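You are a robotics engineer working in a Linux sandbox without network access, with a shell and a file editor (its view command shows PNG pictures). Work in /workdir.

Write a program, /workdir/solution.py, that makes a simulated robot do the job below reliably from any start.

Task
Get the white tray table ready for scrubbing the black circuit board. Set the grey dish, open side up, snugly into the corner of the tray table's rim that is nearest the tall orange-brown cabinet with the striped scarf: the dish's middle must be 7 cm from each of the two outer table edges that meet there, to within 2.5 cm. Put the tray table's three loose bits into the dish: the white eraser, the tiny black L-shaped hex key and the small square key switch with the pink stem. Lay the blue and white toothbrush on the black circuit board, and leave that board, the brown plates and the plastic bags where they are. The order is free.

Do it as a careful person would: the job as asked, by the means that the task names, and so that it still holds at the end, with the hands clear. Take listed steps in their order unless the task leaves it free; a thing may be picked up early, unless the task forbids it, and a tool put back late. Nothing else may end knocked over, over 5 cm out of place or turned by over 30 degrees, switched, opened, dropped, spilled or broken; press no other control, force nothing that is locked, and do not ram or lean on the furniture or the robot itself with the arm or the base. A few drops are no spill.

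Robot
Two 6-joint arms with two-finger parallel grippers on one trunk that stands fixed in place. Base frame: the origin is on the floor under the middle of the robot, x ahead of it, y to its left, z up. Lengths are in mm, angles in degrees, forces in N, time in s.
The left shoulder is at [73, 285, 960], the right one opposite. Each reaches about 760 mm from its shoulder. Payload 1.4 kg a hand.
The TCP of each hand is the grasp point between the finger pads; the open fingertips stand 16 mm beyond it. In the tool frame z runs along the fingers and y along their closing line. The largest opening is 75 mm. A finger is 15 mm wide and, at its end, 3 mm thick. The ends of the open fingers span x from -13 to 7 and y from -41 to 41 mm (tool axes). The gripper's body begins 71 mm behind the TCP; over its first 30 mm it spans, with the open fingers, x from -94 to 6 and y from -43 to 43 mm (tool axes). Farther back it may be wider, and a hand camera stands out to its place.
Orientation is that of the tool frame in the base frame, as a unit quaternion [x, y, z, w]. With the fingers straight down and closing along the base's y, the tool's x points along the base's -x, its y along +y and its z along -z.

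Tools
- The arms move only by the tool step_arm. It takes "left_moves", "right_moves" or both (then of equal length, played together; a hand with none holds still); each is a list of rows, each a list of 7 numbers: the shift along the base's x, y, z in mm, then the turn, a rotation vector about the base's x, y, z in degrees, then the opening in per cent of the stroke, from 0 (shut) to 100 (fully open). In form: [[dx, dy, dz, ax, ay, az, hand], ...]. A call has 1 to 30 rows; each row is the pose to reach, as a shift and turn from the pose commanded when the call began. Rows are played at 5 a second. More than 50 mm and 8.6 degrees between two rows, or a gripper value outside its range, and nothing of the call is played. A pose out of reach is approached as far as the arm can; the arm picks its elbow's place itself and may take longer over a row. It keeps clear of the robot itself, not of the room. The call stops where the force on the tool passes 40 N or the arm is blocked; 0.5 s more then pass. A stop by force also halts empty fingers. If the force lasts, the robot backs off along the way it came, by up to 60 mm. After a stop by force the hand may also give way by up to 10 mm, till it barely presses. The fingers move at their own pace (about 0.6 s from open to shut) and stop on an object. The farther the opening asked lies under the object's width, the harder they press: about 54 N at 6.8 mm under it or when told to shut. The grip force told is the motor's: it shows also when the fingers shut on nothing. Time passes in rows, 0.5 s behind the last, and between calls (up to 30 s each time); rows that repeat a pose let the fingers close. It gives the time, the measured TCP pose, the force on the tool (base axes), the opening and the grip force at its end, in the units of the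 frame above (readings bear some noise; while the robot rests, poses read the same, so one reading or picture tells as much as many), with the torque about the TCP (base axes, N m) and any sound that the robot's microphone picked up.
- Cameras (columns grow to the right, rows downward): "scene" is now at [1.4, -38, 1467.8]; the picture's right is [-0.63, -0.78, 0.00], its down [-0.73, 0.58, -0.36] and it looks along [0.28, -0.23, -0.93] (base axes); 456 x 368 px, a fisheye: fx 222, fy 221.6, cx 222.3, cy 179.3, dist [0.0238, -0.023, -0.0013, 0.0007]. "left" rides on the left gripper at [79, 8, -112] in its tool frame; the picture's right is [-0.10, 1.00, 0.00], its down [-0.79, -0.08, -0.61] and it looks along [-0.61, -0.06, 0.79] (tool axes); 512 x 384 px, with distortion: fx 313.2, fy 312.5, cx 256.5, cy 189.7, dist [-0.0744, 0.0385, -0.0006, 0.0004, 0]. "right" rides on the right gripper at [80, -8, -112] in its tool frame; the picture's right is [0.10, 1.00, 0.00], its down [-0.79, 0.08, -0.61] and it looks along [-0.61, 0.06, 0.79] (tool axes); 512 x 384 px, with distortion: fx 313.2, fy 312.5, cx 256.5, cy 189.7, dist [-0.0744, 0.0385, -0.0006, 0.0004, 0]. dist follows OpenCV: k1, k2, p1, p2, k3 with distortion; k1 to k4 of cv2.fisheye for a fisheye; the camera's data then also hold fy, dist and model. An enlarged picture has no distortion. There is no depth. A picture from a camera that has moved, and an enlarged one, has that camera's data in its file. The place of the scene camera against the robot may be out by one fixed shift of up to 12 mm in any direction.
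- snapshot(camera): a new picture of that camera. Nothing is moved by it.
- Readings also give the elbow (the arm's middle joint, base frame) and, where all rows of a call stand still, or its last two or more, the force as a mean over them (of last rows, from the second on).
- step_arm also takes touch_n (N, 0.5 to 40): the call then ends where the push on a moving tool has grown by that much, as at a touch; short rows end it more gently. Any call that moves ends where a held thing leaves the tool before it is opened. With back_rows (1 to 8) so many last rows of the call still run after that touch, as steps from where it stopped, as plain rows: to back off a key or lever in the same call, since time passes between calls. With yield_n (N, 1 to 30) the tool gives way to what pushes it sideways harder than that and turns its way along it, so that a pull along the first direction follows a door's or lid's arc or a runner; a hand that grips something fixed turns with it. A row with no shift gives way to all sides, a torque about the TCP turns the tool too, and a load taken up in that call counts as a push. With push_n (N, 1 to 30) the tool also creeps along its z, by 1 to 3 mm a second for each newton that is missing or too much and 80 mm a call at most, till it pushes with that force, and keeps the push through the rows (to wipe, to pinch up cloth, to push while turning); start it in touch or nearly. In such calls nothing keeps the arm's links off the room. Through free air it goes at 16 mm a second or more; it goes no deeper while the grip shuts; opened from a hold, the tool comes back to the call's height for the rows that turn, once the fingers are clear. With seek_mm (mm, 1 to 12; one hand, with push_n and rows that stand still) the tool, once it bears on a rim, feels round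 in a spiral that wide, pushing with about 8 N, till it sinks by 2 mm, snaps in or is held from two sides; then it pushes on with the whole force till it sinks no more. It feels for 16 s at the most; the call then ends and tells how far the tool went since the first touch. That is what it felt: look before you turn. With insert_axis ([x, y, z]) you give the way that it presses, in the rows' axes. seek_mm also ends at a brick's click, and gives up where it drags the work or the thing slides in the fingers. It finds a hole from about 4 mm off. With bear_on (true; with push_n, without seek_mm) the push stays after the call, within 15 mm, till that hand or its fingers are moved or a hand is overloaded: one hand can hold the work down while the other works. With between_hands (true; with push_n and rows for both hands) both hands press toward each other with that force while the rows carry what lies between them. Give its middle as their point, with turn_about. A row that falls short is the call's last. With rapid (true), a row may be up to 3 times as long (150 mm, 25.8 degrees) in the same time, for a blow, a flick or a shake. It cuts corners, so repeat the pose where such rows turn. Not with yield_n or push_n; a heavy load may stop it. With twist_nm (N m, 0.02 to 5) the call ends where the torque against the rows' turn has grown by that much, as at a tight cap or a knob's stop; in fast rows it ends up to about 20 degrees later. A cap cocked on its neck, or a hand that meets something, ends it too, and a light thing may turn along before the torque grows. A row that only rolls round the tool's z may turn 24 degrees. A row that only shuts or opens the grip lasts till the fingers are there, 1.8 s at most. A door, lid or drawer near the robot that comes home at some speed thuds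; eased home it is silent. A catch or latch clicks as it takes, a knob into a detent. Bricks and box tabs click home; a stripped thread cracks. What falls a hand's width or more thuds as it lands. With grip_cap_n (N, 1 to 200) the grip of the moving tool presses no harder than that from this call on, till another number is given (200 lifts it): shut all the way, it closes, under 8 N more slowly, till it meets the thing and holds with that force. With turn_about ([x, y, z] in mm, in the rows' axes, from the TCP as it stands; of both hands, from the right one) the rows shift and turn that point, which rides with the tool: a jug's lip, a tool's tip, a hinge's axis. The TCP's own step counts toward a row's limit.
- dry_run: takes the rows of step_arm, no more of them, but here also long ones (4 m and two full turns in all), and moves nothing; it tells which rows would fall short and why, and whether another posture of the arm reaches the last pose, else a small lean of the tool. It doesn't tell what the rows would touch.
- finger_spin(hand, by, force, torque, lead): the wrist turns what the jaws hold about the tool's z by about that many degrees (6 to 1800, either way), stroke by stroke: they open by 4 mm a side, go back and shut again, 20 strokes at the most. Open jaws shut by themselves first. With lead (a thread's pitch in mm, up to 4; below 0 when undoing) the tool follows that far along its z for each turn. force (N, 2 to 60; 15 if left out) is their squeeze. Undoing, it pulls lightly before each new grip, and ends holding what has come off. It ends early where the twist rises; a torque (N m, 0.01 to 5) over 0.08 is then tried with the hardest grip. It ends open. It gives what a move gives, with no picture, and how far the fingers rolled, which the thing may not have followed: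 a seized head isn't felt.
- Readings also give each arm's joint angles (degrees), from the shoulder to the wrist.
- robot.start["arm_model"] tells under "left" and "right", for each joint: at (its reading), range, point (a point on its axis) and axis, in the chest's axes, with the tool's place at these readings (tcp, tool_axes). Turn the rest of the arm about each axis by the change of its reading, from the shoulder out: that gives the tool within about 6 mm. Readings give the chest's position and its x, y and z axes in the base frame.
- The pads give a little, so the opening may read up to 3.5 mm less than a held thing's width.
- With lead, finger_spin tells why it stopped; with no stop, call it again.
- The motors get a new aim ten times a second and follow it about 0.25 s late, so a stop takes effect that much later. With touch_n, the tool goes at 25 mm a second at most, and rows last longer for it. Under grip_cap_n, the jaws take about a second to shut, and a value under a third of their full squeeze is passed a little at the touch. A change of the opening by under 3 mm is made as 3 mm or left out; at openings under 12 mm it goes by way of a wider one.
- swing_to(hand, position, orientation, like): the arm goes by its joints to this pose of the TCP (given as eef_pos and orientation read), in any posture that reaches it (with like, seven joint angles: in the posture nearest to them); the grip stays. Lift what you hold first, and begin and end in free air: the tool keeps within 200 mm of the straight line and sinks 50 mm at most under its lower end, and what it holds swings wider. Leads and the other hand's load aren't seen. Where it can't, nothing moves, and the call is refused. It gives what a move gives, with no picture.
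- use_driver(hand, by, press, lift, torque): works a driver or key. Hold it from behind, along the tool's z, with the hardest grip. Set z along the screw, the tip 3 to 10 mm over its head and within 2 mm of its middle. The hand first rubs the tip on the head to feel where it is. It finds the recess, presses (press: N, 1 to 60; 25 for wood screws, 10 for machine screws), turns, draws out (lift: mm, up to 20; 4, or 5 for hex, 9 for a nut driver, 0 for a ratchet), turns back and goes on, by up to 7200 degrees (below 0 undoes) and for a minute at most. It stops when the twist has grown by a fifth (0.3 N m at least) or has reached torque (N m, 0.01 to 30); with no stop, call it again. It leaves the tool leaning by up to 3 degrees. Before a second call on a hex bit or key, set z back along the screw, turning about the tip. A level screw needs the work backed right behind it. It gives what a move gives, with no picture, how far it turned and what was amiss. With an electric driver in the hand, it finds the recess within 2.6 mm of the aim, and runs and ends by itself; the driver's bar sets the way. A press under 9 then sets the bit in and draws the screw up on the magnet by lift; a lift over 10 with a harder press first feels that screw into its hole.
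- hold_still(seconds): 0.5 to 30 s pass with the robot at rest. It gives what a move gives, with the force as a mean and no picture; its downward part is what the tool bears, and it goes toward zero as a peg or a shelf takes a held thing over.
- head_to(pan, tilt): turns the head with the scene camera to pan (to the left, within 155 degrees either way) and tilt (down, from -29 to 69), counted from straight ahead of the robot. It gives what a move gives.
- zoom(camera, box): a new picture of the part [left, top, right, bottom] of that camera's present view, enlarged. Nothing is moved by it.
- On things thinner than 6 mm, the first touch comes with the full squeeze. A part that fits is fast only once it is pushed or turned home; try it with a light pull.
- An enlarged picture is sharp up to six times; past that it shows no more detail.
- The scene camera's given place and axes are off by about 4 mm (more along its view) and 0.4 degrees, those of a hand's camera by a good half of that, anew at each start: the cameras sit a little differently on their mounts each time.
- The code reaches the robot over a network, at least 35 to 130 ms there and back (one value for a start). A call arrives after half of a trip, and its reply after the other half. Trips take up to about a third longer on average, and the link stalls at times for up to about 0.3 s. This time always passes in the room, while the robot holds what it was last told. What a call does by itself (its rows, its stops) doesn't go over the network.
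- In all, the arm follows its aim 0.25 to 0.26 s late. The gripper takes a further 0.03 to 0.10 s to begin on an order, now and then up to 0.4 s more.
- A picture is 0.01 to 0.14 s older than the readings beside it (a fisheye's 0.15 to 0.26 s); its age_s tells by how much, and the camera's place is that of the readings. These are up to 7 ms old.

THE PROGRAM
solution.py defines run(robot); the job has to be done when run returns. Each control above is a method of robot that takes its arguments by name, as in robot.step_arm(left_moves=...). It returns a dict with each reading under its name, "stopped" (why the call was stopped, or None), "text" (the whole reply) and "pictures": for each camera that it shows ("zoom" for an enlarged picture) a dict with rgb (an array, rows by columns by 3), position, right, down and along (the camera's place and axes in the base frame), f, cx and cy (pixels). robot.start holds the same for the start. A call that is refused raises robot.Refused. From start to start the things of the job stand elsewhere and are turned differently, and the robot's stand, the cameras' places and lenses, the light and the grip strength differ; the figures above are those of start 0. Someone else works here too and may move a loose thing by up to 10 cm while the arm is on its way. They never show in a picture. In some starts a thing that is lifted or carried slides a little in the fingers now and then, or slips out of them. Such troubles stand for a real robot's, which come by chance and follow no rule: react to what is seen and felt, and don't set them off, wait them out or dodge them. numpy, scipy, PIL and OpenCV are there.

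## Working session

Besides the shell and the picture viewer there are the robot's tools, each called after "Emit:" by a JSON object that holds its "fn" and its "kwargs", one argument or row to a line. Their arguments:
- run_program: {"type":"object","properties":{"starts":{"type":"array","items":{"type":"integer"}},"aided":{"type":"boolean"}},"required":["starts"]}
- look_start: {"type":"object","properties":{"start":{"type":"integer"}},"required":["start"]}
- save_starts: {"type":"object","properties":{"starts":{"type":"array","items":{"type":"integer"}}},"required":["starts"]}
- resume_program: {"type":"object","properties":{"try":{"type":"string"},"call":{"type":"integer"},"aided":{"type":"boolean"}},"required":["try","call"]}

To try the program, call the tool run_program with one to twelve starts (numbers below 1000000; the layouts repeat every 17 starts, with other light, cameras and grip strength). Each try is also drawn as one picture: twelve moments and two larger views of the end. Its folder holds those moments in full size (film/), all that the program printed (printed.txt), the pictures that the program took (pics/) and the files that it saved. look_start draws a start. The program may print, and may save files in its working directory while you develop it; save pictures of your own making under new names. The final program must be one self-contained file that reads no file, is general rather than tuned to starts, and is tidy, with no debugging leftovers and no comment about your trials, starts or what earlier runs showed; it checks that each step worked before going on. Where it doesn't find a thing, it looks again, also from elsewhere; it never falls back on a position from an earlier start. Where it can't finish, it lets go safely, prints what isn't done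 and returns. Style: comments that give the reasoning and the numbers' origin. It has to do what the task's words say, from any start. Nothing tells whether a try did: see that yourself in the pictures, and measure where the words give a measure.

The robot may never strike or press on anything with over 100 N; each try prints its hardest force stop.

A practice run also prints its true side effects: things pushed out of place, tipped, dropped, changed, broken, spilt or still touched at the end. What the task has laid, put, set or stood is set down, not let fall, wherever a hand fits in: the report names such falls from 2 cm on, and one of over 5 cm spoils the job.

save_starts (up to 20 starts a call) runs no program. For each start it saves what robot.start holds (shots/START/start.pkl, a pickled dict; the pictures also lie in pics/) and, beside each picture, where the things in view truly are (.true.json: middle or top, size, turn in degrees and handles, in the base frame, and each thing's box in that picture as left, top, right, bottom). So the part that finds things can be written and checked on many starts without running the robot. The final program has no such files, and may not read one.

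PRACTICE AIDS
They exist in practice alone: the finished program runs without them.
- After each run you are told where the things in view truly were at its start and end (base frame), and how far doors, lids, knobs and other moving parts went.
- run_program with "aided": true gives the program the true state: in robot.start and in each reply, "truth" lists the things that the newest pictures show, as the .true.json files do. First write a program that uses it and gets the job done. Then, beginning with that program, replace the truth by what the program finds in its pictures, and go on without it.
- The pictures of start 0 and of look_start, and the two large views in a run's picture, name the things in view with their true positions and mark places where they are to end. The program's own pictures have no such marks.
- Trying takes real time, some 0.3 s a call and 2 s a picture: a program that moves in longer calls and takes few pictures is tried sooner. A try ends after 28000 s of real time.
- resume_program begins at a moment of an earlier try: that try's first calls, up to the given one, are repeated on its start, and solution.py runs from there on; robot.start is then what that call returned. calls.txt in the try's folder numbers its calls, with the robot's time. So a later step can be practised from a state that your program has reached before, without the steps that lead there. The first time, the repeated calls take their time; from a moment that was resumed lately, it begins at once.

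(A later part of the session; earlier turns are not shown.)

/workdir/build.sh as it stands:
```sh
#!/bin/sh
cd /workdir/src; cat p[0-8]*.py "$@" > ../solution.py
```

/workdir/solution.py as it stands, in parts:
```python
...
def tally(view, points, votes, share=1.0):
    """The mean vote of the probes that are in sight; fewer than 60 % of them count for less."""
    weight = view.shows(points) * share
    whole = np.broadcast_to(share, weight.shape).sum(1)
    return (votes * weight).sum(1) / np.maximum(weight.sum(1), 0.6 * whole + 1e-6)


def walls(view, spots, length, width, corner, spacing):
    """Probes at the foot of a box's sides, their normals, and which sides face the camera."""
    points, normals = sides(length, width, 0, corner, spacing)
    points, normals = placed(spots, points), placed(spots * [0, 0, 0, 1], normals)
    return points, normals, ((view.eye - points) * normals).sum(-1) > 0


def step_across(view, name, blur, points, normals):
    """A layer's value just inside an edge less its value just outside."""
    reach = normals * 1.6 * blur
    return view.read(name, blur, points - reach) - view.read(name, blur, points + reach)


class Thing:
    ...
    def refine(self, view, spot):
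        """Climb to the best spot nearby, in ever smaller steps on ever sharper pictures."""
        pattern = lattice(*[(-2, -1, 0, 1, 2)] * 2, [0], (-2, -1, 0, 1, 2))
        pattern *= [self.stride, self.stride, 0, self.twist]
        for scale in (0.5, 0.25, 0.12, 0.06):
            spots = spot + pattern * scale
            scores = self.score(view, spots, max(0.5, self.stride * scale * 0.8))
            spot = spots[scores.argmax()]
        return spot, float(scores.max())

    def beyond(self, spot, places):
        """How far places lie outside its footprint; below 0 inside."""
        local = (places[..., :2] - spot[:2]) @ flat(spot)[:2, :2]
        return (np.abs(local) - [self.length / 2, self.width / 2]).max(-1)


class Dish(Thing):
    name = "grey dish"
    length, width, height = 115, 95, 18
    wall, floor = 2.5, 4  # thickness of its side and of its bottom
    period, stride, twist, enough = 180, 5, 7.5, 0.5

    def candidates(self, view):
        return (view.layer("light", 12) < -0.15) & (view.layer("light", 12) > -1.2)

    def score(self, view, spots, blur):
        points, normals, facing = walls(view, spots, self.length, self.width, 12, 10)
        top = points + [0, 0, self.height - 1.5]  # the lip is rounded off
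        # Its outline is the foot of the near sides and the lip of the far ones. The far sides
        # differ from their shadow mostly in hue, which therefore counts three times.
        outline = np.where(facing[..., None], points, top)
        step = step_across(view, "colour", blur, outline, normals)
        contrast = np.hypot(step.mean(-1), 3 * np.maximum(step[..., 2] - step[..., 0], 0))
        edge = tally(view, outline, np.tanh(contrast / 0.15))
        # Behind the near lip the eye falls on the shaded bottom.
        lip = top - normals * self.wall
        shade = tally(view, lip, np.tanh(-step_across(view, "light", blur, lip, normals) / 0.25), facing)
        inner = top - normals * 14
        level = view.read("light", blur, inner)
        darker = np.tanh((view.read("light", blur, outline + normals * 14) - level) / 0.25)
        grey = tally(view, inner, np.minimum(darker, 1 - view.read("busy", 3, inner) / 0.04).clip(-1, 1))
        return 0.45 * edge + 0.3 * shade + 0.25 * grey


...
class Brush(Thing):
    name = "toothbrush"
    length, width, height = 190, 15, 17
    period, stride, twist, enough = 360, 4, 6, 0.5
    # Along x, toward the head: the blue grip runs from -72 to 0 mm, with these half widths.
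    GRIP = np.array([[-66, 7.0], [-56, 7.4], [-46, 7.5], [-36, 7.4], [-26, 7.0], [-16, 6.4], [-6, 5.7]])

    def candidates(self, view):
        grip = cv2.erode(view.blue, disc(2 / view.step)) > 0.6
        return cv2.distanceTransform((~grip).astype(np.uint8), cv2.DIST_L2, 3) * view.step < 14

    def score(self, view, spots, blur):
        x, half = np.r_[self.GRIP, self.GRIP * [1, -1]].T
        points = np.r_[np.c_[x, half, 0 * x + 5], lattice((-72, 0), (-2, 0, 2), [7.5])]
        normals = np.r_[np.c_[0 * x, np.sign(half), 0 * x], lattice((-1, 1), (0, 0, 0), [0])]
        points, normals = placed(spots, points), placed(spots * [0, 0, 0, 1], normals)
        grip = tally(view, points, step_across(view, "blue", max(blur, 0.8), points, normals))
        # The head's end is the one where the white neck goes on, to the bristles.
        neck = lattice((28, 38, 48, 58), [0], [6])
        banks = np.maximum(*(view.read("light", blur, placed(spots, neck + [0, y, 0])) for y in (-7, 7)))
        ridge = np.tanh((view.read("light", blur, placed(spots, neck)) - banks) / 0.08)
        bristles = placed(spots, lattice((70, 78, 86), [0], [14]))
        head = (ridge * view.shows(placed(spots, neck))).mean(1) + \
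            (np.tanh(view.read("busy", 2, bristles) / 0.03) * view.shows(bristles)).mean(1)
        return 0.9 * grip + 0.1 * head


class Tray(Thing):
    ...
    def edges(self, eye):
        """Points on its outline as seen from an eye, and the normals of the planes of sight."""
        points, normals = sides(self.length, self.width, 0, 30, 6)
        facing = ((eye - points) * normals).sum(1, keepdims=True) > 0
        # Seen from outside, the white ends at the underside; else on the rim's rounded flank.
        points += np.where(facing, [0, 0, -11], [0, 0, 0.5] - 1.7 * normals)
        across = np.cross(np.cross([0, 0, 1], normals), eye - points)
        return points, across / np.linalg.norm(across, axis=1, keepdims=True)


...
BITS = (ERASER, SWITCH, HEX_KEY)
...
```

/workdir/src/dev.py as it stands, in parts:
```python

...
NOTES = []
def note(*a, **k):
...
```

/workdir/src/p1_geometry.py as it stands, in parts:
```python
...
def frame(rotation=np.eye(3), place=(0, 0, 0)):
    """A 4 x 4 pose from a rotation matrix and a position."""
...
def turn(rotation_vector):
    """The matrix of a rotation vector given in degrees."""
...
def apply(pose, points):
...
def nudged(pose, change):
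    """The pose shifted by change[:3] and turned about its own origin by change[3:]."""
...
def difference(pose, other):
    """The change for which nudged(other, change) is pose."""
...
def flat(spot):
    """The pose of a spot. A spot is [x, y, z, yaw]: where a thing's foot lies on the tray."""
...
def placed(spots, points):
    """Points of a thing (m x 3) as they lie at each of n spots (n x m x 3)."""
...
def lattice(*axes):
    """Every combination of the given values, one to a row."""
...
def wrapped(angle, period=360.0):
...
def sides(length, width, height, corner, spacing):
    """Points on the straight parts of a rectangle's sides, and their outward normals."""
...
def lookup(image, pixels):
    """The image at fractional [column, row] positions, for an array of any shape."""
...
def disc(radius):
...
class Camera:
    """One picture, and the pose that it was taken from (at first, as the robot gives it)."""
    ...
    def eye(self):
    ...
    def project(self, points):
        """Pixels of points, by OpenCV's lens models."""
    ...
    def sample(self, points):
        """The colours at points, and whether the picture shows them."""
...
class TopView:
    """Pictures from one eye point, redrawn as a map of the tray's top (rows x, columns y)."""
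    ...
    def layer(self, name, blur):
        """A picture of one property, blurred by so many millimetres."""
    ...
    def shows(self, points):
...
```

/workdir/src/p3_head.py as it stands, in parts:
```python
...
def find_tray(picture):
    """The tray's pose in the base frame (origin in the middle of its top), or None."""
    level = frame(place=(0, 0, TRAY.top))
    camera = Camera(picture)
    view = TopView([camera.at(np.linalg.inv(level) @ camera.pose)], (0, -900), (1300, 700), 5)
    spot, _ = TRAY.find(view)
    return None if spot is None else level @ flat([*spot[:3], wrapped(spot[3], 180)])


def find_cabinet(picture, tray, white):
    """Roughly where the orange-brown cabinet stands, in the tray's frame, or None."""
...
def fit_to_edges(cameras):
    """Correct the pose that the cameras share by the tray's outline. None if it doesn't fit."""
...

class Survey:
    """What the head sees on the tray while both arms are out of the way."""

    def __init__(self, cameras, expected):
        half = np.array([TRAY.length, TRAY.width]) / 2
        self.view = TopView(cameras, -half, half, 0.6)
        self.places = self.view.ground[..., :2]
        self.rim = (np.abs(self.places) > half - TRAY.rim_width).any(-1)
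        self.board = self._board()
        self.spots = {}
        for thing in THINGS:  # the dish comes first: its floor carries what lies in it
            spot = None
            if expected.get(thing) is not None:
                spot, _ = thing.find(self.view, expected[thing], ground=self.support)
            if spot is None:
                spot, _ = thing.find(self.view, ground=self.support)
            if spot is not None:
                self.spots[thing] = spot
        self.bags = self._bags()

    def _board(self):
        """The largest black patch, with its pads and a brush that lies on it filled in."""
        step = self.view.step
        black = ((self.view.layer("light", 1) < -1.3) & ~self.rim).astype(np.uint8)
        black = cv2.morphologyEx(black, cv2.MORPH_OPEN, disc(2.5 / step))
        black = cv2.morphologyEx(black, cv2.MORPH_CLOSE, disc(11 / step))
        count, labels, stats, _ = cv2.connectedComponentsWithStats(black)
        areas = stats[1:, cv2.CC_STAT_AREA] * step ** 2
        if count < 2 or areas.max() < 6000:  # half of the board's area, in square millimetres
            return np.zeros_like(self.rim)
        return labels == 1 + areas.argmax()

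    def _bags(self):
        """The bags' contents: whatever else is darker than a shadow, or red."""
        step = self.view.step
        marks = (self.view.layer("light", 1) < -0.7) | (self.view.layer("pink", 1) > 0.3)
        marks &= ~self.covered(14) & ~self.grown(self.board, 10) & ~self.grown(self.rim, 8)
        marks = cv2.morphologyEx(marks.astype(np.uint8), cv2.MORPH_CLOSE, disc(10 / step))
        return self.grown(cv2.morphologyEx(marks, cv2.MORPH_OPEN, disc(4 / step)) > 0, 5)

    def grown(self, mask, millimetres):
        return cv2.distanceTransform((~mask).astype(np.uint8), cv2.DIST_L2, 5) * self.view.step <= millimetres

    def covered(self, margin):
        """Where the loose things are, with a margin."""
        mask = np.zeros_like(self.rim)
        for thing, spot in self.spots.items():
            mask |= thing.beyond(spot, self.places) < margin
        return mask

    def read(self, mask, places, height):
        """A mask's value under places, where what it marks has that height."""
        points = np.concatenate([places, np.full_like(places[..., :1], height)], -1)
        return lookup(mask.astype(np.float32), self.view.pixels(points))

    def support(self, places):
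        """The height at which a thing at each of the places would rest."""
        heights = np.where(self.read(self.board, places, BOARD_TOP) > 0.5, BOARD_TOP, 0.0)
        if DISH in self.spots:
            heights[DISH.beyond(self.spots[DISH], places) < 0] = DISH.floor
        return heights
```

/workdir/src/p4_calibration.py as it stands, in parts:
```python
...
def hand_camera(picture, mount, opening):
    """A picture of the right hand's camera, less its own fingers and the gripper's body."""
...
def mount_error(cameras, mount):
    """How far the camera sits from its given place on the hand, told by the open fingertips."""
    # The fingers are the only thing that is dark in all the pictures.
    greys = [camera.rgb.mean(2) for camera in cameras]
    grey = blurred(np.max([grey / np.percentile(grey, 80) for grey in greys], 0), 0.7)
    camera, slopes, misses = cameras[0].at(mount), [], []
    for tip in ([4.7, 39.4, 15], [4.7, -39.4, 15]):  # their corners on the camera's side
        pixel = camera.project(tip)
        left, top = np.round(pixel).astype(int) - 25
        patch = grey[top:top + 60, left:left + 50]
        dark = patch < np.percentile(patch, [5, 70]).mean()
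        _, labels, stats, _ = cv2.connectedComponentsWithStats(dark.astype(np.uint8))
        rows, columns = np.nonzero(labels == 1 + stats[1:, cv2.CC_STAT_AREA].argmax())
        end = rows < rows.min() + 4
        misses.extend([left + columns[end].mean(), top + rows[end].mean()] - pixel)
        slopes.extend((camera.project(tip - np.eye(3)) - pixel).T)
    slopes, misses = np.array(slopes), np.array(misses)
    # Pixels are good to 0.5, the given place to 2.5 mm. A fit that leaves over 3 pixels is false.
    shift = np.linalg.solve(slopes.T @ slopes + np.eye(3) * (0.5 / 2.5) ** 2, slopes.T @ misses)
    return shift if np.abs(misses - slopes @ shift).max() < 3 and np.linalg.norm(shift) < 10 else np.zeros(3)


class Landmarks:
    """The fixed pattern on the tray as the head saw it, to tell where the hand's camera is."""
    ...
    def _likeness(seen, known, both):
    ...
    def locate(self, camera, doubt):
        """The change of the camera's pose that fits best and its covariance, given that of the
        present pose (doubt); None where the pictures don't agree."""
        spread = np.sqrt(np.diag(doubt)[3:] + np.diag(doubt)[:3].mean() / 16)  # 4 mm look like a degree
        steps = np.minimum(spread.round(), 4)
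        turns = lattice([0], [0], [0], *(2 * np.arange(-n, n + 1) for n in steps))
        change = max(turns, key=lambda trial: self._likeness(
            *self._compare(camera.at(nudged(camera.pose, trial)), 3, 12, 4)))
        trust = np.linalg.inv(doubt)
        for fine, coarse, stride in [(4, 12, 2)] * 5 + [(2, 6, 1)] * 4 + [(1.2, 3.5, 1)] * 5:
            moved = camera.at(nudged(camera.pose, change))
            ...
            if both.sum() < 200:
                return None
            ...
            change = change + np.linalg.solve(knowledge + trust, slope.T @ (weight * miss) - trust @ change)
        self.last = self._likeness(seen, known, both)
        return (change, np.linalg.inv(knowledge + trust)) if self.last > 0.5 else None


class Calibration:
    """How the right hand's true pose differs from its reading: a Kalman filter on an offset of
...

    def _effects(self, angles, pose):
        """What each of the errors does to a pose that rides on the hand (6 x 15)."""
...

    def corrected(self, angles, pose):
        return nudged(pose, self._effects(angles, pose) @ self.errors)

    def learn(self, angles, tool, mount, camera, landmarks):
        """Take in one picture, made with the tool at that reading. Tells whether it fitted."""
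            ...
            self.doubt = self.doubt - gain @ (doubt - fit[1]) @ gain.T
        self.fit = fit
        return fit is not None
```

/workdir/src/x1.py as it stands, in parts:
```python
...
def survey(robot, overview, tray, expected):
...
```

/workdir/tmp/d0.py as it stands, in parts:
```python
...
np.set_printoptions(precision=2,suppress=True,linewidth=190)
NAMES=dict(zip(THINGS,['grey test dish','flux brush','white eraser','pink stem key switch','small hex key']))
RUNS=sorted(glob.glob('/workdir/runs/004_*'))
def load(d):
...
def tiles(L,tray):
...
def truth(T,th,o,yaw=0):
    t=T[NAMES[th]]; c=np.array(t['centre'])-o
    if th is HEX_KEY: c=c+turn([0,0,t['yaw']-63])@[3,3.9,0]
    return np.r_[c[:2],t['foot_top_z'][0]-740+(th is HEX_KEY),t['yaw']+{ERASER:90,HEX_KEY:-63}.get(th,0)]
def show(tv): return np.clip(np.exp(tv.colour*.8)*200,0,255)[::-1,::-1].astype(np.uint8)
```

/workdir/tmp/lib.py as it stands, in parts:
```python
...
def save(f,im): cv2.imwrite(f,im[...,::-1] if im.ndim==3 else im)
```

View /workdir/tmp/a.png

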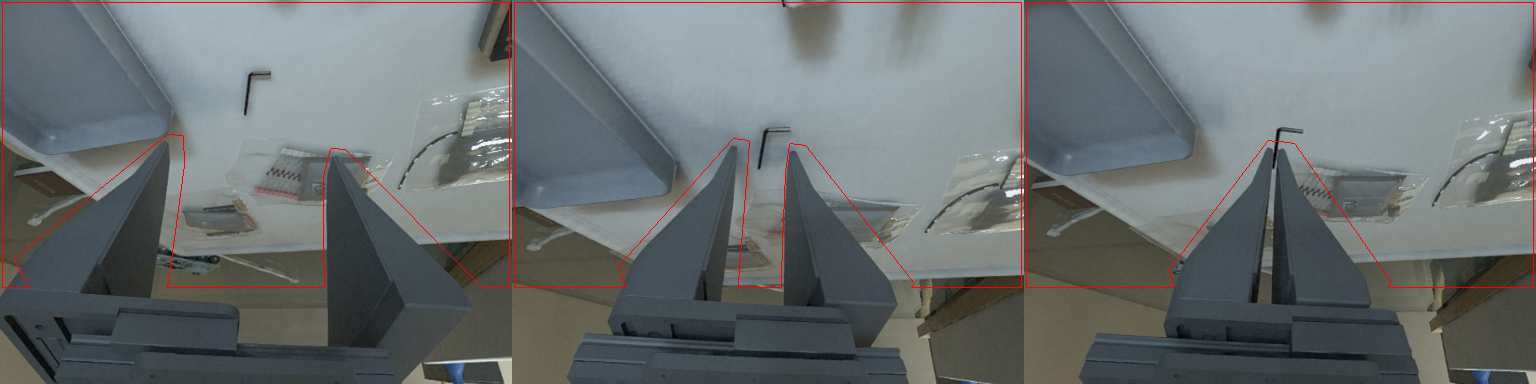

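```bash
cd /workdir/src; cat > p0_head.py <<'E'
import copy
from collections import Counter, namedtuple
from functools import cached_property

import cv2
import numpy as np
from scipy import ndimage
from scipy.spatial.transform import Rotation
E
cat > p2_things.py <<'E'

# ----------------------------------------------------------------- the things
# Sizes are the things' own. Scores compare edges and hues with their surroundings, so that they
# hold under any light; "enough" lies between a thing's score and that of its best look-alike.

DISH, BRUSH = "grey dish", "toothbrush"
ERASER, SWITCH, HEX_KEY = BITS = ("eraser", "key switch", "hex key")
BOARD_TOP = 8  # the circuit board on its two plates

# Where the fingertips go in a thing's frame, the turn of their closing line from its y, the width
# between them, and how many millimetres of room it is worth to have a better grip instead.
Grip = namedtuple("Grip", "place angle width cost")


def tally(view, points, votes, share=1.0):
    """The mean vote of the probes that are in sight; fewer than 60 % of them count for less."""
    weight = view.shows(points) * share
    whole = np.broadcast_to(share, weight.shape).sum(1)
    return (votes * weight).sum(1) / np.maximum(weight.sum(1), 0.6 * whole + 1e-6)


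def walls(view, spots, length, width, corner, spacing):
    """Probes at the foot of a box's sides, their normals, and which sides face the camera."""
    points, normals = sides(length, width, 0, corner, spacing)
    points, normals = placed(spots, points), placed(spots * [0, 0, 0, 1], normals)
    return points, normals, ((view.eye - points) * normals).sum(-1) > 0


def step_across(view, name, blur, points, normals):
    """A layer's value just inside an edge less its value just outside."""
    reach = normals * 1.6 * blur
    return view.read(name, blur, points - reach) - view.read(name, blur, points + reach)


class Thing:
    """A thing in one way of lying. Its score, up to about 1, says how well it explains a view at
    a spot. It repeats after a turn by period; stride and twist are the steps of the search."""

    spot, match = None, 0.0

    def at(self, spot, match=0.0):
        thing = copy.copy(self)
        thing.spot, thing.match = np.asarray(spot, float), match
        return thing

    @property
    def pose(self):
        return flat(self.spot)

    def beyond(self, places):
        """How far places lie outside its footprint; below 0 inside."""
        local = (places[..., :2] - self.spot[:2]) @ self.pose[:2, :2]
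        return (np.abs(local) - [self.length / 2, self.width / 2]).max(-1)

    def find(self, view, support, near=None, radius=15):
        """The thing where it fits a view best, or None. Support gives the height at which it
        would rest at each place, and NaN where it can't be."""
        stride = round(self.stride / view.step)
        places = view.ground[::stride, ::stride, :2]
        # What is seen of a thing lies beyond its foot, by its height's parallax.
        places = places + (view.eye[:2] - places) * self.height / 2 / view.eye[2]
        if near is None:
            places = places[(self.candidates(view) & (view.seen > 0))[::stride, ::stride]]
        else:
            places = places[np.linalg.norm(places - near[:2], axis=-1) < radius]
        places = np.c_[places, support(places)] if len(places) else np.zeros((0, 3))
        places = places[np.isfinite(places[:, 2])]
        if not len(places):
            return None
        yaws = np.arange(0, self.period, self.twist)
        scores = np.array([self.score(view, np.c_[places, np.full(len(places), yaw)], self.stride / 2)
                           for yaw in yaws])
        peaks, found = scores.max(0), []
        while len(found) < 6 and peaks.max() > -1:  # blurred scores mislead, so several get a closer look
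            i = peaks.argmax()
            found.append(self.refine(view, np.r_[places[i], yaws[scores[:, i].argmax()]]))
            peaks[np.linalg.norm(places - places[i], axis=1) < 2.5 * self.stride] = -1
        return max((thing for thing in found if thing.match > self.enough),
                   key=lambda thing: thing.match, default=None)

    def refine(self, view, spot):
        """Climb to the best spot nearby, in ever smaller steps on ever sharper pictures."""
        pattern = lattice(*[(-2, -1, 0, 1, 2)] * 2, [0], (-2, -1, 0, 1, 2))
        pattern *= [self.stride, self.stride, 0, self.twist]
        for scale in (0.5, 0.25, 0.12, 0.06):
            spots = spot + pattern * scale
            scores = self.score(view, spots, max(0.5, self.stride * scale * 0.8))
            spot = spots[scores.argmax()]
        return self.at(spot, float(scores.max()))


class Tray(Thing):
    length, width, height = 520, 400, 0
    period, stride, twist, enough = 180, 20, 6, 0.4
    half = np.array([length, width]) / 2
    top = 740  # above the floor; the fit to its edges takes up a few centimetres either way
    rim_width, rim_height = 15, 7

    def candidates(self, view):
        return view.layer("white", 60) > -0.6

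    def score(self, view, spots, blur):
        points, normals, _ = walls(view, spots, self.length, self.width, 30, 30)
        return tally(view, points, np.tanh(step_across(view, "white", max(blur, 4), points, normals) / 0.4))

    def edges(self, eye):
        """Points on its outline as seen from an eye, and the normals of the planes of sight."""
        points, normals = sides(self.length, self.width, 0, 30, 6)
        facing = ((eye - points) * normals).sum(1, keepdims=True) > 0
        # Seen from outside, the white ends at the underside; else on the rim's rounded flank.
        points += np.where(facing, [0, 0, -11], [0, 0, 0.5] - 1.7 * normals)
        across = np.cross(np.cross([0, 0, 1], normals), eye - points)
        return points, across / np.linalg.norm(across, axis=1, keepdims=True)


class Dish(Thing):
    name = DISH
    length, width, height = 115, 95, 18
    period, stride, twist, enough = 180, 5, 7.5, 0.55
    wall, floor = 2.5, 4  # the thickness of its side and of its bottom
    # It is wider than the hand opens, so it is pinched by a side, one fingertip on its bottom.
    grips = ([Grip((x, y, 4), 0, 2.5, abs(x) / 15) for x in (-24, -12, 0, 12, 24) for y in (-46.2, 46.2)]
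             + [Grip((x, y, 4), 90, 2.5, abs(y) / 15) for x in (-56.2, 56.2) for y in (-14, 0, 14)])

    def candidates(self, view):
        return (view.layer("light", 12) < -0.15) & (view.layer("light", 12) > -1.2)

    def score(self, view, spots, blur):
        points, normals, facing = walls(view, spots, self.length, self.width, 12, 10)
        top = points + [0, 0, self.height - 1.5]  # the lip is rounded off
        # Its outline is the foot of the near sides and the lip of the far ones. The far sides
        # differ from their shadow mostly in hue, which therefore counts three times.
        outline = np.where(facing[..., None], points, top)
        step = step_across(view, "colour", blur, outline, normals)
        contrast = np.hypot(step.mean(-1), 3 * np.maximum(step[..., 2] - step[..., 0], 0))
        # Behind the near lip the eye falls on the shaded bottom.
        lip = top - normals * self.wall
        shade = -step_across(view, "light", blur, lip, normals)
        edge = tally(view, np.hstack([outline, lip]), np.tanh(np.hstack([contrast / 0.15, shade / 0.25])),
                     np.hstack([np.ones(facing.shape), facing]))
        inner = top - normals * 14
        level = view.read("light", blur, inner)
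        darker = np.tanh((view.read("light", blur, outline + normals * 14) - level) / 0.25)
        grey = tally(view, inner, np.minimum(darker, 1 - view.read("busy", 3, inner) / 0.04).clip(-1, 1))
        return 0.75 * edge + 0.25 * grey


class Eraser(Thing):
    name = ERASER
    period, stride, twist, enough = 180, 3, 12, 0.55

    def __init__(self, width, height):
        self.length, self.width, self.height = 45, width, height
        self.grips = [Grip((x, 0, 0), 0, width, abs(x) / 8) for x in (-12, -6, 0, 6, 12)]
        self.grips.append(Grip((0, 0, 0), 90, self.length, 1.5))

    def candidates(self, view):
        lighter = view.layer("light", 3) > view.layer("light", 16) - 0.02
        return lighter & (view.layer("busy", 2) < 0.015) & (view.layer("busy", 10) > 0.005)

    def score(self, view, spots, blur):
        # White on white: its top is lighter than the soft shadow that lies all round it. Where
        # a side is in sight, that may be lighter or darker than the top.
        points, normals, facing = walls(view, spots, self.length, self.width, 3, 4.5)
        top = points + [0, 0, self.height - 2]  # its edges are rounded off
        lip = step_across(view, "light", blur, top, normals)
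        foot = step_across(view, "light", blur, points, normals)
        votes = np.tanh(np.where(facing, np.abs(lip) + foot.clip(0), lip) / 0.08)
        # Two sides are also found in any nook between dark things, so the worst side counts.
        ways = sides(self.length, self.width, 0, 3, 4.5)[1]
        worst = np.min([1 - tally(view, top, 1 - votes, (ways == way).all(1))
                        for way in np.unique(ways, axis=0)], axis=0)
        face = placed(spots, lattice(np.linspace(-0.4, 0.4, 5) * self.length,
                                     np.linspace(-0.3, 0.3, 3) * self.width, [self.height]))
        flaws = np.maximum(view.read("busy", 1, face) / 0.03, -view.read("light", blur, face) - 0.5)
        return 0.55 * tally(view, top, votes) + 0.45 * worst - 0.4 * tally(view, face, flaws.clip(0, 2))


class Switch(Thing):
    name = SWITCH
    length, width, height = 16, 16, 15
    period, stride, twist, enough = 90, 2, 15, 0.7
    grips = [Grip((0, 0, 0), angle, 15, 0) for angle in (0, 90)]

    def candidates(self, view):
        return cv2.dilate(view.layer("pink", 1), disc(7 / view.step)) > 0.05

    def score(self, view, spots, blur):
        # A black base 14 mm square and 6 high, a white cap up to 11 mm, a pink stem on it.
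        points, normals, facing = walls(view, spots, 14, 14, 2.5, 3)
        foot = np.tanh(-step_across(view, "light", blur, points, normals) / 0.4)
        seam = points - normals * 0.5 + [0, 0, 6]
        cap = np.tanh(step_across(view, "light", blur, seam, normals) / 0.4)
        stem = view.read("pink", max(blur, 0.8), placed(spots, [[0, 0, 13.5]]))[:, 0]
        around = view.read("pink", 0.8, placed(spots, lattice((-5, 5), (-5, 5), [11]))).max(1)
        shape = (tally(view, points, foot, facing) + tally(view, seam, cap, facing)) / 2
        return 0.6 * shape + 0.4 * np.tanh((stem - np.maximum(around, 0)) / 0.12)


class HexKey(Thing):
    name = HEX_KEY
    length, width, height = 32, 13, 2
    period, stride, twist, enough = 360, 2, 10, 0.65

    def __init__(self, side):
        """Side is 1 or -1: the way, along y, that the short leg points from the long one."""
        mirror = np.array([1, side, 1])
        self.line = np.r_[lattice(np.linspace(-12.5, 15, 10), [-5.5], [1]),
                          lattice([-15], (-3, -0.3, 2.4, 5), [1])] * mirror
        self.across = np.array([[0, 1, 0]] * 10 + [[1, 0, 0]] * 4)
        self.clear = np.array([[20, -5.5, 1], [-20, -5.5, 1], [-15, -10.5, 1], [-15, 10.5, 1], [-21, 2, 1],
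                               [-6, -12, 1], [8, -12, 1], [-5, 2, 1], [8, 1, 1]]) * mirror
        # By the long leg, clear of the short one; or else from end to end.
        self.grips = [Grip((x, -5.5 * side, 0), 0, 2.3, abs(x - 3) / 4) for x in (3, 9)]
        self.grips.append(Grip((0, -4.5 * side, 0), 90, self.length, 4))

    def candidates(self, view):
        thin = view.layer("light", 2.5) - view.layer("light", 0.6)
        lines = cv2.dilate(thin, disc(7 / view.step)) > 0.15
        return lines & (view.layer("dark", 4) < 0.25) & (view.layer("light", 6) > -1.2)

    def score(self, view, spots, blur):
        # A thin line that is darker than both its banks, and ends where the key ends.
        line, bank = placed(spots, self.line), self.across * (1.8 + 1.5 * blur)
        banks = np.minimum(view.read("light", blur, placed(spots, self.line + bank)),
                           view.read("light", blur, placed(spots, self.line - bank)))
        ridge = np.tanh((banks - view.read("light", blur, line)) * (0.5 + blur) / 0.35)
        stray = np.tanh(view.read("dark", blur, placed(spots, self.clear)) / 0.5).mean(1)
        return tally(view, line, ridge) - 0.8 * stray


class Brush(Thing):
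    name = BRUSH
    length, width, height = 190, 15, 17
    period, stride, twist, enough = 360, 4, 6, 0.5
    # Along x, toward the head: the blue sleeve runs from -72 to 0 mm, with these half widths.
    sleeve = np.array([[-66, 7.0], [-56, 7.4], [-46, 7.5], [-36, 7.4], [-26, 7.0], [-16, 6.4], [-6, 5.7]])
    # Best on the sleeve near the middle, where it hangs level.
    grips = [Grip((x, 0, 0), 0, width, abs(x + 15) / 15)
             for x, width in ((-55, 15), (-35, 15), (-15, 13), (5, 11), (30, 8))]

    def candidates(self, view):
        sleeve = cv2.erode(view.blue, disc(2 / view.step)) > 0.6
        return cv2.distanceTransform((~sleeve).astype(np.uint8), cv2.DIST_L2, 3) * view.step < 14

    def score(self, view, spots, blur):
        x, half = np.r_[self.sleeve, self.sleeve * [1, -1]].T
        points = np.r_[np.c_[x, half, 0 * x + 5], lattice((-72, 0), (-2, 0, 2), [7.5])]
        normals = np.r_[np.c_[0 * x, np.sign(half), 0 * x], lattice((-1, 1), (0, 0, 0), [0])]
        points, normals = placed(spots, points), placed(spots * [0, 0, 0, 1], normals)
        sleeve = tally(view, points, step_across(view, "blue", max(blur, 0.8), points, normals))
        # The head's end is the one where the white neck goes on, to the bristles.
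        neck = lattice((28, 38, 48, 58), [0], [6])
        banks = np.maximum(*(view.read("light", blur, placed(spots, neck + [0, y, 0])) for y in (-7, 7)))
        ridge = np.tanh((view.read("light", blur, placed(spots, neck)) - banks) / 0.08)
        bristles = placed(spots, lattice((70, 78, 86), [0], [14]))
        head = (ridge * view.shows(placed(spots, neck))).mean(1) + \
            (np.tanh(view.read("busy", 2, bristles) / 0.03) * view.shows(bristles)).mean(1)
        return 0.9 * sleeve + 0.1 * head


TRAY = Tray()
# The dish comes first, since it carries what lies in it.
FORMS = {DISH: [Dish()], BRUSH: [Brush()], ERASER: [Eraser(24, 12)], SWITCH: [Switch()],
         HEX_KEY: [HexKey(1), HexKey(-1)]}
E
python - <<'E'
s=open('p3_head.py').read()
s=s.replace('''    spot, _ = TRAY.find(view)
    return None if spot is None else level @ flat([*spot[:3], wrapped(spot[3], 180)])
''','''    tray = TRAY.find(view, lambda places: np.zeros(len(places)))
    return tray and level @ flat([*tray.spot[:3], wrapped(tray.spot[3], 180)])
''')
a=s.index('class Survey')
s=s[:a]+'''class Survey:
    """What the head sees on the tray while both arms are out of the way."""

    def __init__(self, cameras, expected):
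        self.view = TopView(cameras, -TRAY.half, TRAY.half, 0.6)
        self.places = self.view.ground[..., :2]
        self.rim = (np.abs(self.places) > TRAY.half - TRAY.rim_width).any(-1)
        self.board = self._board()
        self.bags = np.zeros_like(self.rim)
        self.things = {}
        for name in FORMS:
            if name not in expected or not self.search(name, self.view, expected[name]):
                self.search(name, self.view)
            if name == BRUSH:
                self.bags = self._bags()

    def search(self, name, view, near=None):
        """Look for a thing in a view, and tell whether it is there."""
        found = [form.find(view, lambda places: self.support(name, places), near) for form in FORMS[name]]
        if any(found):
            self.things[name] = max(filter(None, found), key=lambda thing: thing.match)
        return any(found)

    def _board(self):
        """The largest black patch, with its pads and a brush that lies on it filled in."""
        step = self.view.step
        black = ((self.view.layer("light", 1) < -1.3) & ~self.rim).astype(np.uint8)
        black = cv2.morphologyEx(black, cv2.MORPH_OPEN, disc(2.5 / step))
        black = cv2.morphologyEx(black, cv2.MORPH_CLOSE, disc(11 / step))
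        count, labels, stats, _ = cv2.connectedComponentsWithStats(black)
        areas = stats[1:, cv2.CC_STAT_AREA] * step ** 2
        if count < 2 or areas.max() < 6000:  # half of the board's area, in square millimetres
            return np.zeros_like(self.rim)
        return labels == 1 + areas.argmax()

    def _bags(self):
        """The bags' contents: patches of red or deep grey that are far larger than any bit."""
        step = self.view.step
        marks = (self.view.layer("light", 1) < -0.7) | (self.view.layer("pink", 1) > 0.3)
        marks &= ~self.covered(14) & ~self.grown(self.board, 10) & ~self.grown(self.rim, 8)
        marks = cv2.morphologyEx(marks.astype(np.uint8), cv2.MORPH_CLOSE, disc(6 / step))
        _, labels, stats, _ = cv2.connectedComponentsWithStats(marks)
        large = stats[:, cv2.CC_STAT_AREA] * step ** 2 > 1200
        return self.grown(large[labels] & (labels > 0), 4)

    def grown(self, mask, millimetres):
        return cv2.distanceTransform((~mask).astype(np.uint8), cv2.DIST_L2, 5) * self.view.step <= millimetres

    def covered(self, margin):
        """Where the loose things are, with a margin."""
        mask = np.zeros_like(self.rim)
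        for thing in self.things.values():
            mask |= thing.beyond(self.places) < margin
        return mask

    def read(self, image, places, height):
        """A map's values at places, where what it shows has that height."""
        points = np.concatenate([places[..., :2], np.full_like(places[..., :1], height)], -1)
        return lookup(image.astype(np.float32), self.view.pixels(points))

    def support(self, name, places):
        """The height at which the named thing would rest at each place; NaN where it can't be."""
        heights = np.where(self.read(self.board, places, BOARD_TOP) > 0.5, BOARD_TOP, 0.0)
        heights[(np.abs(places) > TRAY.half - TRAY.rim_width).any(1)] = np.nan
        if name != DISH and DISH in self.things:
            heights[self.things[DISH].beyond(places) < 0] = Dish.floor
        return heights
'''
open('p3_head.py','w').write(s)

s=open('p4_calibration.py').read()
a=s.index('    def _effects'); b=s.index('    def corrected')
s=s[:a]+'''    def effects(self, angles, pose):
        """What each of the errors does to a pose that rides on the hand (6 x 15). The first six
        columns are the arm's Jacobian."""
        link, place, columns = self.chest, pose[:3, 3], []
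        for axis, point, rest, angle in zip(self.model["axis"], self.model["point"], self.model["at"], angles):
            if np.any(axis):  # one of the seven listed joints is a dummy
                line = link[:3, :3] @ axis
                columns.append(np.r_[np.radians(np.cross(line, place - apply(link, point))), line])
                spin = turn(np.multiply(axis, angle - rest))
                link = link @ frame(spin, point - spin @ point)
        columns += [np.r_[axis, 0, 0, 0] for axis in np.eye(3)]
        columns += [np.r_[np.radians(np.cross(axis, place)), axis] for axis in np.eye(3)]
        columns += [np.r_[axis, 0, 0, 0] for axis in link[:3, :3].T]
        return np.array(columns).T

'''+s[b:]
s=s.replace('self._effects','self.effects').replace("        self.fit = fit\n","")
s=s.replace('''        self.last = self._likeness(seen, known, both)
        return (change, np.linalg.inv(knowledge + trust)) if self.last > 0.5 else None''','''        likeness = self._likeness(seen, known, both)
        note("likeness", likeness, change)
        return (change, np.linalg.inv(knowledge + trust)) if likeness > 0.5 else None''')
open('p4_calibration.py','w').write(s)
E
cat > p5_arm.py <<'E'

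# ----------------------------------------------------------------- the arm

DOWN = turn([0, 180, 0])  # fingers straight down, closing along y, the camera on the -x side
TIP = 16  # from the TCP to the fingertips
STROKE = 75
# By how many degrees each joint trails its command while it turns, shoulder first: the
# difference of command and reading in free air, less a fifth so that the arm never overshoots.
FRICTION = np.array([0.15, 0.65, 0.4, 0.25, 0.3, 0.3])


class Setback(Exception):
    """A step went wrong; the job goes on from a new look at the tray."""


def tips_at(place, yaw=0.0, lean=0.0):
    """The tool's pose with its fingertips at a place. Lean tips the wrist toward the camera."""
    rotation = turn([0, 0, yaw]) @ turn([0, -lean, 0]) @ DOWN
    return frame(rotation, np.asarray(place, float) - TIP * rotation[:, 2])


def tips_of(pose):
    return apply(pose, [0, 0, TIP])


def yaw_of(pose):
    return np.degrees(np.arctan2(-pose[0, 1], pose[1, 1]))


def at_height(pose, height):
    """The pose shifted up or down till its fingertips are that high."""
    return frame(place=(0, 0, height - tips_of(pose)[2])) @ pose


def reading(reply, side="right"):
    return frame(Rotation.from_quat(reply[side + "_orientation"]).as_matrix(), reply[side + "_eef_pos"])


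def rows(change, opening, speed, first=0.0):
    """A straight move for step_arm at a speed in mm/s (4 mm count as a degree); first is added
    to all of its rows. The last row is repeated, so that the arm has come to rest at the end."""
    size = max(np.linalg.norm(change[:3]), 4 * np.linalg.norm(change[3:]))
    count = int(np.clip(np.ceil(5 * size / speed), 1, 29))
    return [[*(first + change * min(k / count, 1)), 100 * opening / STROKE] for k in range(1, count + 2)]


class Hand:
    """The right hand, moved in the tray's frame by where it truly is."""

    def __init__(self, robot, tray, reply):
        self.robot, self.reply, self.from_base = robot, reply, np.linalg.inv(tray)
        start = robot.start
        model = start["arm_model"]["right"]
        chest = frame(np.transpose(start["chest axes"]), start["chest position"])
        self.calibration = Calibration(model, self.from_base @ chest)
        self.given_mount = np.linalg.inv(reading(start)) @ Camera(start["pictures"]["right"]).pose
        self.mount = self.given_mount
        self.shoulder = apply(self.from_base @ chest, [*model["point"][0][:2], 0])
        self.wrist = apply(np.linalg.inv(reading(start)) @ chest, model["point"][4])  # in the tool's frame
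        self.aim = self.from_base @ PARKED["right"]  # the commanded pose
        self.opening = STROKE  # the commanded one

    @property
    def angles(self):
        return self.reply["right_joint angles"]

    @property
    def read(self):
        return self.from_base @ reading(self.reply)

    @property
    def pose(self):
        return self.calibration.corrected(self.angles, self.read)

    @property
    def height(self):
        return tips_of(self.pose)[2]

    @property
    def holds(self):
        """Empty fingers shut to 0; the thinnest thing, the hex key, reads over 2 mm."""
        return self.opening == 0 and self.reply["right_opening"] > 0.9

    def reaches(self, wrists, yaws):
        """Whether the arm gets its wrist to these points with the tool at these yaws."""
        x, y, z = (wrists - self.shoulder).T
        # Upper arm and forearm come to 516 mm and begin 20 mm out; the last joint turns 118 degrees.
        stretch = np.hypot(np.hypot(x, y) - 20, z)
        return (stretch < 488) & (np.abs(wrapped(np.degrees(np.arctan2(y, x)) - yaws)) < 100)

    def snapshot(self):
        """A picture, and the tool's reading at the moment that it was taken."""
        picture = self.robot.snapshot(camera="right")["pictures"]["right"]
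        camera = hand_camera(picture, self.mount, self.reply["right_opening"])
        return camera, self.from_base @ camera.pose @ np.linalg.inv(self.given_mount)

    def look(self, place, radius):
        """What its camera shows round a place."""
        camera, tool = self.snapshot()
        camera = camera.at(self.calibration.corrected(self.angles, tool) @ self.mount)
        return TopView([camera], place[:2] - radius, place[:2] + radius, 0.5)

    def _play(self, change, speed, first=np.zeros(6)):
        def in_base(shift):
            return (np.reshape(shift, (2, 3)) @ self.from_base[:3, :3]).ravel()

        self.reply = self.robot.step_arm(right_moves=rows(in_base(change), self.opening, speed, in_base(first)))
        self.aim = self.read if self.reply["stopped"] else nudged(self.aim, change + first)
        note("at", tips_of(self.pose), change[:3], np.array(self.reply["right_ft_force"]), self.reply["right_opening"])
        if self.reply["stopped"]:
            raise Setback(self.reply["stopped"])

    def shift(self, change, speed):
        """Move by that much. A joint only starts once its command leads it by its friction, so
        that lead is given first; else the tool would stray by 5 mm where joints turn back."""
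        jacobian = self.calibration.effects(self.angles, self.read)[:, :6]
        lead, turns = np.linalg.solve(jacobian, np.c_[difference(self.aim, self.read), change]).T
        way = np.sign(turns) * (np.abs(turns) > 0.05)
        wanted = np.where(way != 0, way * np.maximum(FRICTION, way * lead), lead)
        self._play(np.asarray(change, float), speed, jacobian @ (wanted - lead))

    def relax(self):
        """Stop pressing: command the pose that the hand is in."""
        self._play(difference(self.read, self.aim), 50)

    def move(self, goal, speed=100, within=2.0, tries=3):
        """Go straight to a pose, and on by what is left till it is within so many millimetres."""
        for _ in range(tries):
            left = difference(goal, self.pose)
            if max(np.linalg.norm(left[:3]), 1.5 * np.linalg.norm(left[3:])) < within:
                break
            self.shift(left, speed)

    def rise(self, height):
        if self.height < height:
            self.move(at_height(self.pose, height), 50, within=4)

    def touch_down(self, goal):
        """Feel the way down to a goal at which something bears the hand or its load, and tell
        how far above the goal that was. Steps of 3 mm at 8 mm/s leave a push of 2 to 4 N."""
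        floor, stuck = tips_of(goal)[2], 0
        while self.height > floor - 10:
            before = self.height
            change = difference(at_height(goal, before - 3), self.pose)
            self.shift(change * ([0, 0, 1, 0, 0, 0] if stuck else [0.7, 0.7, 1, 0.5, 0.5, 0.5]), 10)
            stuck = stuck + 1 if before - self.height < 0.9 else 0
            # Friction may hold the arm for a step, too; a stop that comes early must last.
            if stuck >= (1 if self.height < floor + 2 else 2 if self.height < floor + 5 else 3):
                return self.height - floor
        raise Setback("nothing is felt under the hand")

    def grip(self, opening):
        """Open or shut the fingers, and tell the opening that they come to."""
        self.opening = opening
        self._play(np.zeros(6), 1)
        return self.reply["right_opening"]
E
cat > p6_plan.py <<'E'

# ----------------------------------------------------------------- planning

HOVER = 50  # of the fingertips, for a look at a thing and for moves with an empty hand
CARRY = 27  # clears the tallest thing, the dish, by 9 mm, and keeps a slip harmless

# The tool's pose in the thing's frame as the fingers come down, their opening then, the width
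# that they are to shut on, and the spot that the thing goes to.
Plan = namedtuple("Plan", "hold opening width goal")


def finger(pad):
    """Points on the end of the finger whose pad is at that y of the tool: a wedge, 12 by 3 mm at its tip."""
    points = [[x, y, TIP - up] for up in (0, 7, 14, 21)
              for x in np.linspace(-7 - 0.65 * up, 5, 4) for y in (0, 3 + 0.14 * up)]
    return np.array(points) * [1, np.sign(pad), 1] + [0, pad, 0]


class Room:
    """How far points are from whatever rises above a floor, one thing left out."""

    def __init__(self, survey, without, floor):
        self.low = np.r_[-TRAY.half - 30, floor]
        xs, ys = (np.arange(low, -low, 2) for low in self.low[:2])
        places = lattice(xs, ys).reshape(len(xs), len(ys), 2)
        heights = np.where((np.abs(places) > TRAY.half - TRAY.rim_width).any(-1), TRAY.rim_height, 0.0)
        # The plates stand out 4 mm round the board; the bags' contents are about as high.
        heights[survey.read(survey.grown(survey.board, 4) | survey.bags, places, BOARD_TOP) > 0.5] = BOARD_TOP
        for name, thing in survey.things.items():
            if name != without:
                beyond = thing.beyond(places)
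                solid = (beyond < 0.5) & ((beyond > -Dish.wall - 0.5) | (name != DISH))
                heights[solid] = np.maximum(heights[solid], thing.spot[2] + thing.height)
        free = (floor + np.arange(0, 32, 2) > heights[..., None]) | (heights[..., None] <= floor + 1)
        self.field = ndimage.distance_transform_edt(free, sampling=2) - 1

    def around(self, points):
        """The least room at a set of points, or at each of several sets."""
        cells = np.moveaxis((points - self.low) / 2, -1, 0)
        return ndimage.map_coordinates(self.field, cells, order=1, mode="nearest").min(-1)


def best_gap(room, pose, pad):
    """How far to open one finger beyond a face at y = pad, and its room to both sides then."""
    best = (3.0, -1.0)
    for gap in (3, 4, 5, 6.5, 8, 10):
        ease = min(gap, room.around(apply(pose, finger(pad + np.sign(pad) * gap))))
        if ease < best[1]:
            break
        best = (gap, ease)
    return best


def ways_to_grasp(hand, thing, room):
    """All grasps in reach as (worth, plan without a goal), the best first. Worth is in
    millimetres of room for the fingers; beyond 7, more room is of no use."""
    ways = []
    for grip in thing.grips:
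        for flip, lean in lattice((0, 180), (0, 8, 16, 24, 32)):  # a lean lengthens the reach
            pose = tips_at(apply(thing.pose, grip.place), thing.spot[3] + grip.angle + flip, lean)
            if hand.reaches(apply(at_height(pose, CARRY), hand.wrist), yaw_of(pose)):
                (left, ease), (right, other) = (best_gap(room, pose, side * grip.width / 2) for side in (1, -1))
                hold = np.linalg.inv(thing.pose) @ pose @ frame(place=(0, (left - right) / 2, 0))
                if min(ease, other) > 0.5:
                    worth = min(ease, other, 7) - grip.cost - lean / 16 - abs(yaw_of(pose)) / 100
                    ways.append((worth, Plan(hold, grip.width + left + right, grip.width, None)))
    return sorted(ways, key=lambda way: -way[0])


def make_plan(hand, survey, thing, goals):
    """The best way to bring a thing to one of the goals, or None. Goals are spots; a fifth
    column says what each is worth."""
    goal_room = Room(survey, thing.name, goals[0, 2])
    if thing.name in BITS:  # apart from each other and from the dish's sides, where it is pinched
        outline = sides(thing.length, thing.width, 0, 0, 5)[0]
        ease = goal_room.around(placed(goals[:, :4], outline))
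        goals = np.c_[goals[:, :4], goals[:, 4] + np.minimum(ease, 13) / 2][ease > 2]
    spots, values = goals[:, :4], goals[:, 4]
    best, best_worth = None, -np.inf
    for worth, plan in ways_to_grasp(hand, thing, Room(survey, thing.name, thing.spot[2])):
        if not len(spots) or worth + values.max() + 6 < best_worth:
            break
        fingers = apply(plan.hold, np.r_[finger(release(plan) / 2), finger(-release(plan) / 2)])
        ease = goal_room.around(placed(spots, fingers))
        yaws = wrapped(spots[:, 3] + yaw_of(plan.hold))
        swing = np.abs(yaws - yaw_of(thing.pose @ plan.hold))
        wrists = placed(spots, [apply(plan.hold, hand.wrist) + [0, 0, CARRY]])[:, 0]
        total = worth + values + np.minimum(ease, 6) - swing / 40
        total[~hand.reaches(wrists, yaws) | (ease < 1) | (swing > 150)] = -np.inf
        if total.max() > best_worth:
            best, best_worth = plan._replace(goal=spots[total.argmax()]), total.max()
    return best


def release(plan):
    """The opening for letting go."""
    return plan.width + 12


def goals_in_dish(dish):
    """Spots on the dish's bottom. Those toward its sides leave more room for the next bit."""
    local = lattice(np.arange(-40, 41, 5), np.arange(-30, 31, 5), [Dish.floor], np.arange(0, 360, 15))
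    return np.c_[apply(dish.pose, local[:, :3]), local[:, 3] + dish.spot[3], np.hypot(*local[:, :2].T) / 15]


def bearing(survey, spots):
    """How far inside the board's edge each of 9 points along a brush at the spots would lie."""
    inside = cv2.distanceTransform(survey.board.astype(np.uint8), cv2.DIST_L2, 5) * survey.view.step
    return survey.read(inside, placed(spots, lattice(np.linspace(-72, 72, 9), [0], [0])), BOARD_TOP)


def goals_on_board(survey):
    """Spots along the board, worth the more the better it bears the brush."""
    (x, y), size, angle = cv2.minAreaRect(survey.places[survey.board].astype(np.float32))
    board = flat([x, y, 0, angle if size[0] > size[1] else angle + 90])
    local = lattice(np.arange(-24, 25, 4), np.arange(-32, 33, 4), [BOARD_TOP], (0, 180))
    spots = np.c_[apply(board, local[:, :3]), local[:, 3] + yaw_of(board)]
    inside = bearing(survey, spots)
    return np.c_[spots, inside.clip(0, 20).mean(1)][inside[:, 2:-2].min(1) > 10]


def goals_in_corner(corner):
    """The dish against both rims, long side either way: 72.5 and 62.5 mm from the outer edges."""
    goals = []
    for yaw in (0, 90, 180, 270):
        size = np.array([Dish.length, Dish.width])[::-1 if yaw % 180 else 1]
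        goals.append([*(corner * (TRAY.half - TRAY.rim_width - size / 2)), 0, yaw, 0])
    return np.array(goals)
E
cat > p7_job.py <<'E'

# ----------------------------------------------------------------- the job

# Each hand drawn back in front of its shoulder, where it hides nothing of the tray from the head.
PARKED = {"left": frame(DOWN, (280, 260, 960)), "right": frame(DOWN, (280, -335, 1000))}
HEAD_VIEWS = ((0, 55), (-30, 55), (30, 55), (-80, 45), (80, 45))  # pan and tilt
ATTEMPTS = 6  # for each thing


class Job:
    def __init__(self, robot):
        self.robot = robot
        self.hand = self.survey = None
        self.expected = {}  # where each thing was last seen or set down

    # --- looking

    def prepare(self):
        """Draw both arms back, find the tray and its corner at the cabinet, and calibrate the hand."""
        moves = {side: rows(difference(pose, reading(self.robot.start, side)), STROKE, 120)
                 for side, pose in PARKED.items()}
        count = max(map(len, moves.values()))
        reply = self.robot.step_arm(**{side + "_moves": path + path[-1:] * (count - len(path))
                                       for side, path in moves.items()})
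        tray = cabinet = None
        for pan, tilt in HEAD_VIEWS:
            self.robot.head_to(pan=pan, tilt=tilt)
            picture = self.robot.snapshot(camera="scene")["pictures"]["scene"]
            if tray is None:
                tray, head, self.overview = find_tray(picture), (pan, tilt), Camera(picture)
            if tray is not None:
                colours, _ = self.overview.sample(apply(tray, lattice(range(-240, 240, 10), range(-180, 180, 10), [0])))
                cabinet = find_cabinet(picture, tray, np.percentile(colours, 70, axis=0))
            if cabinet is not None:
                break
        else:
            raise Setback("the tray table or the cabinet is not to be seen")
        if head != (pan, tilt):
            self.robot.head_to(pan=head[0], tilt=head[1])
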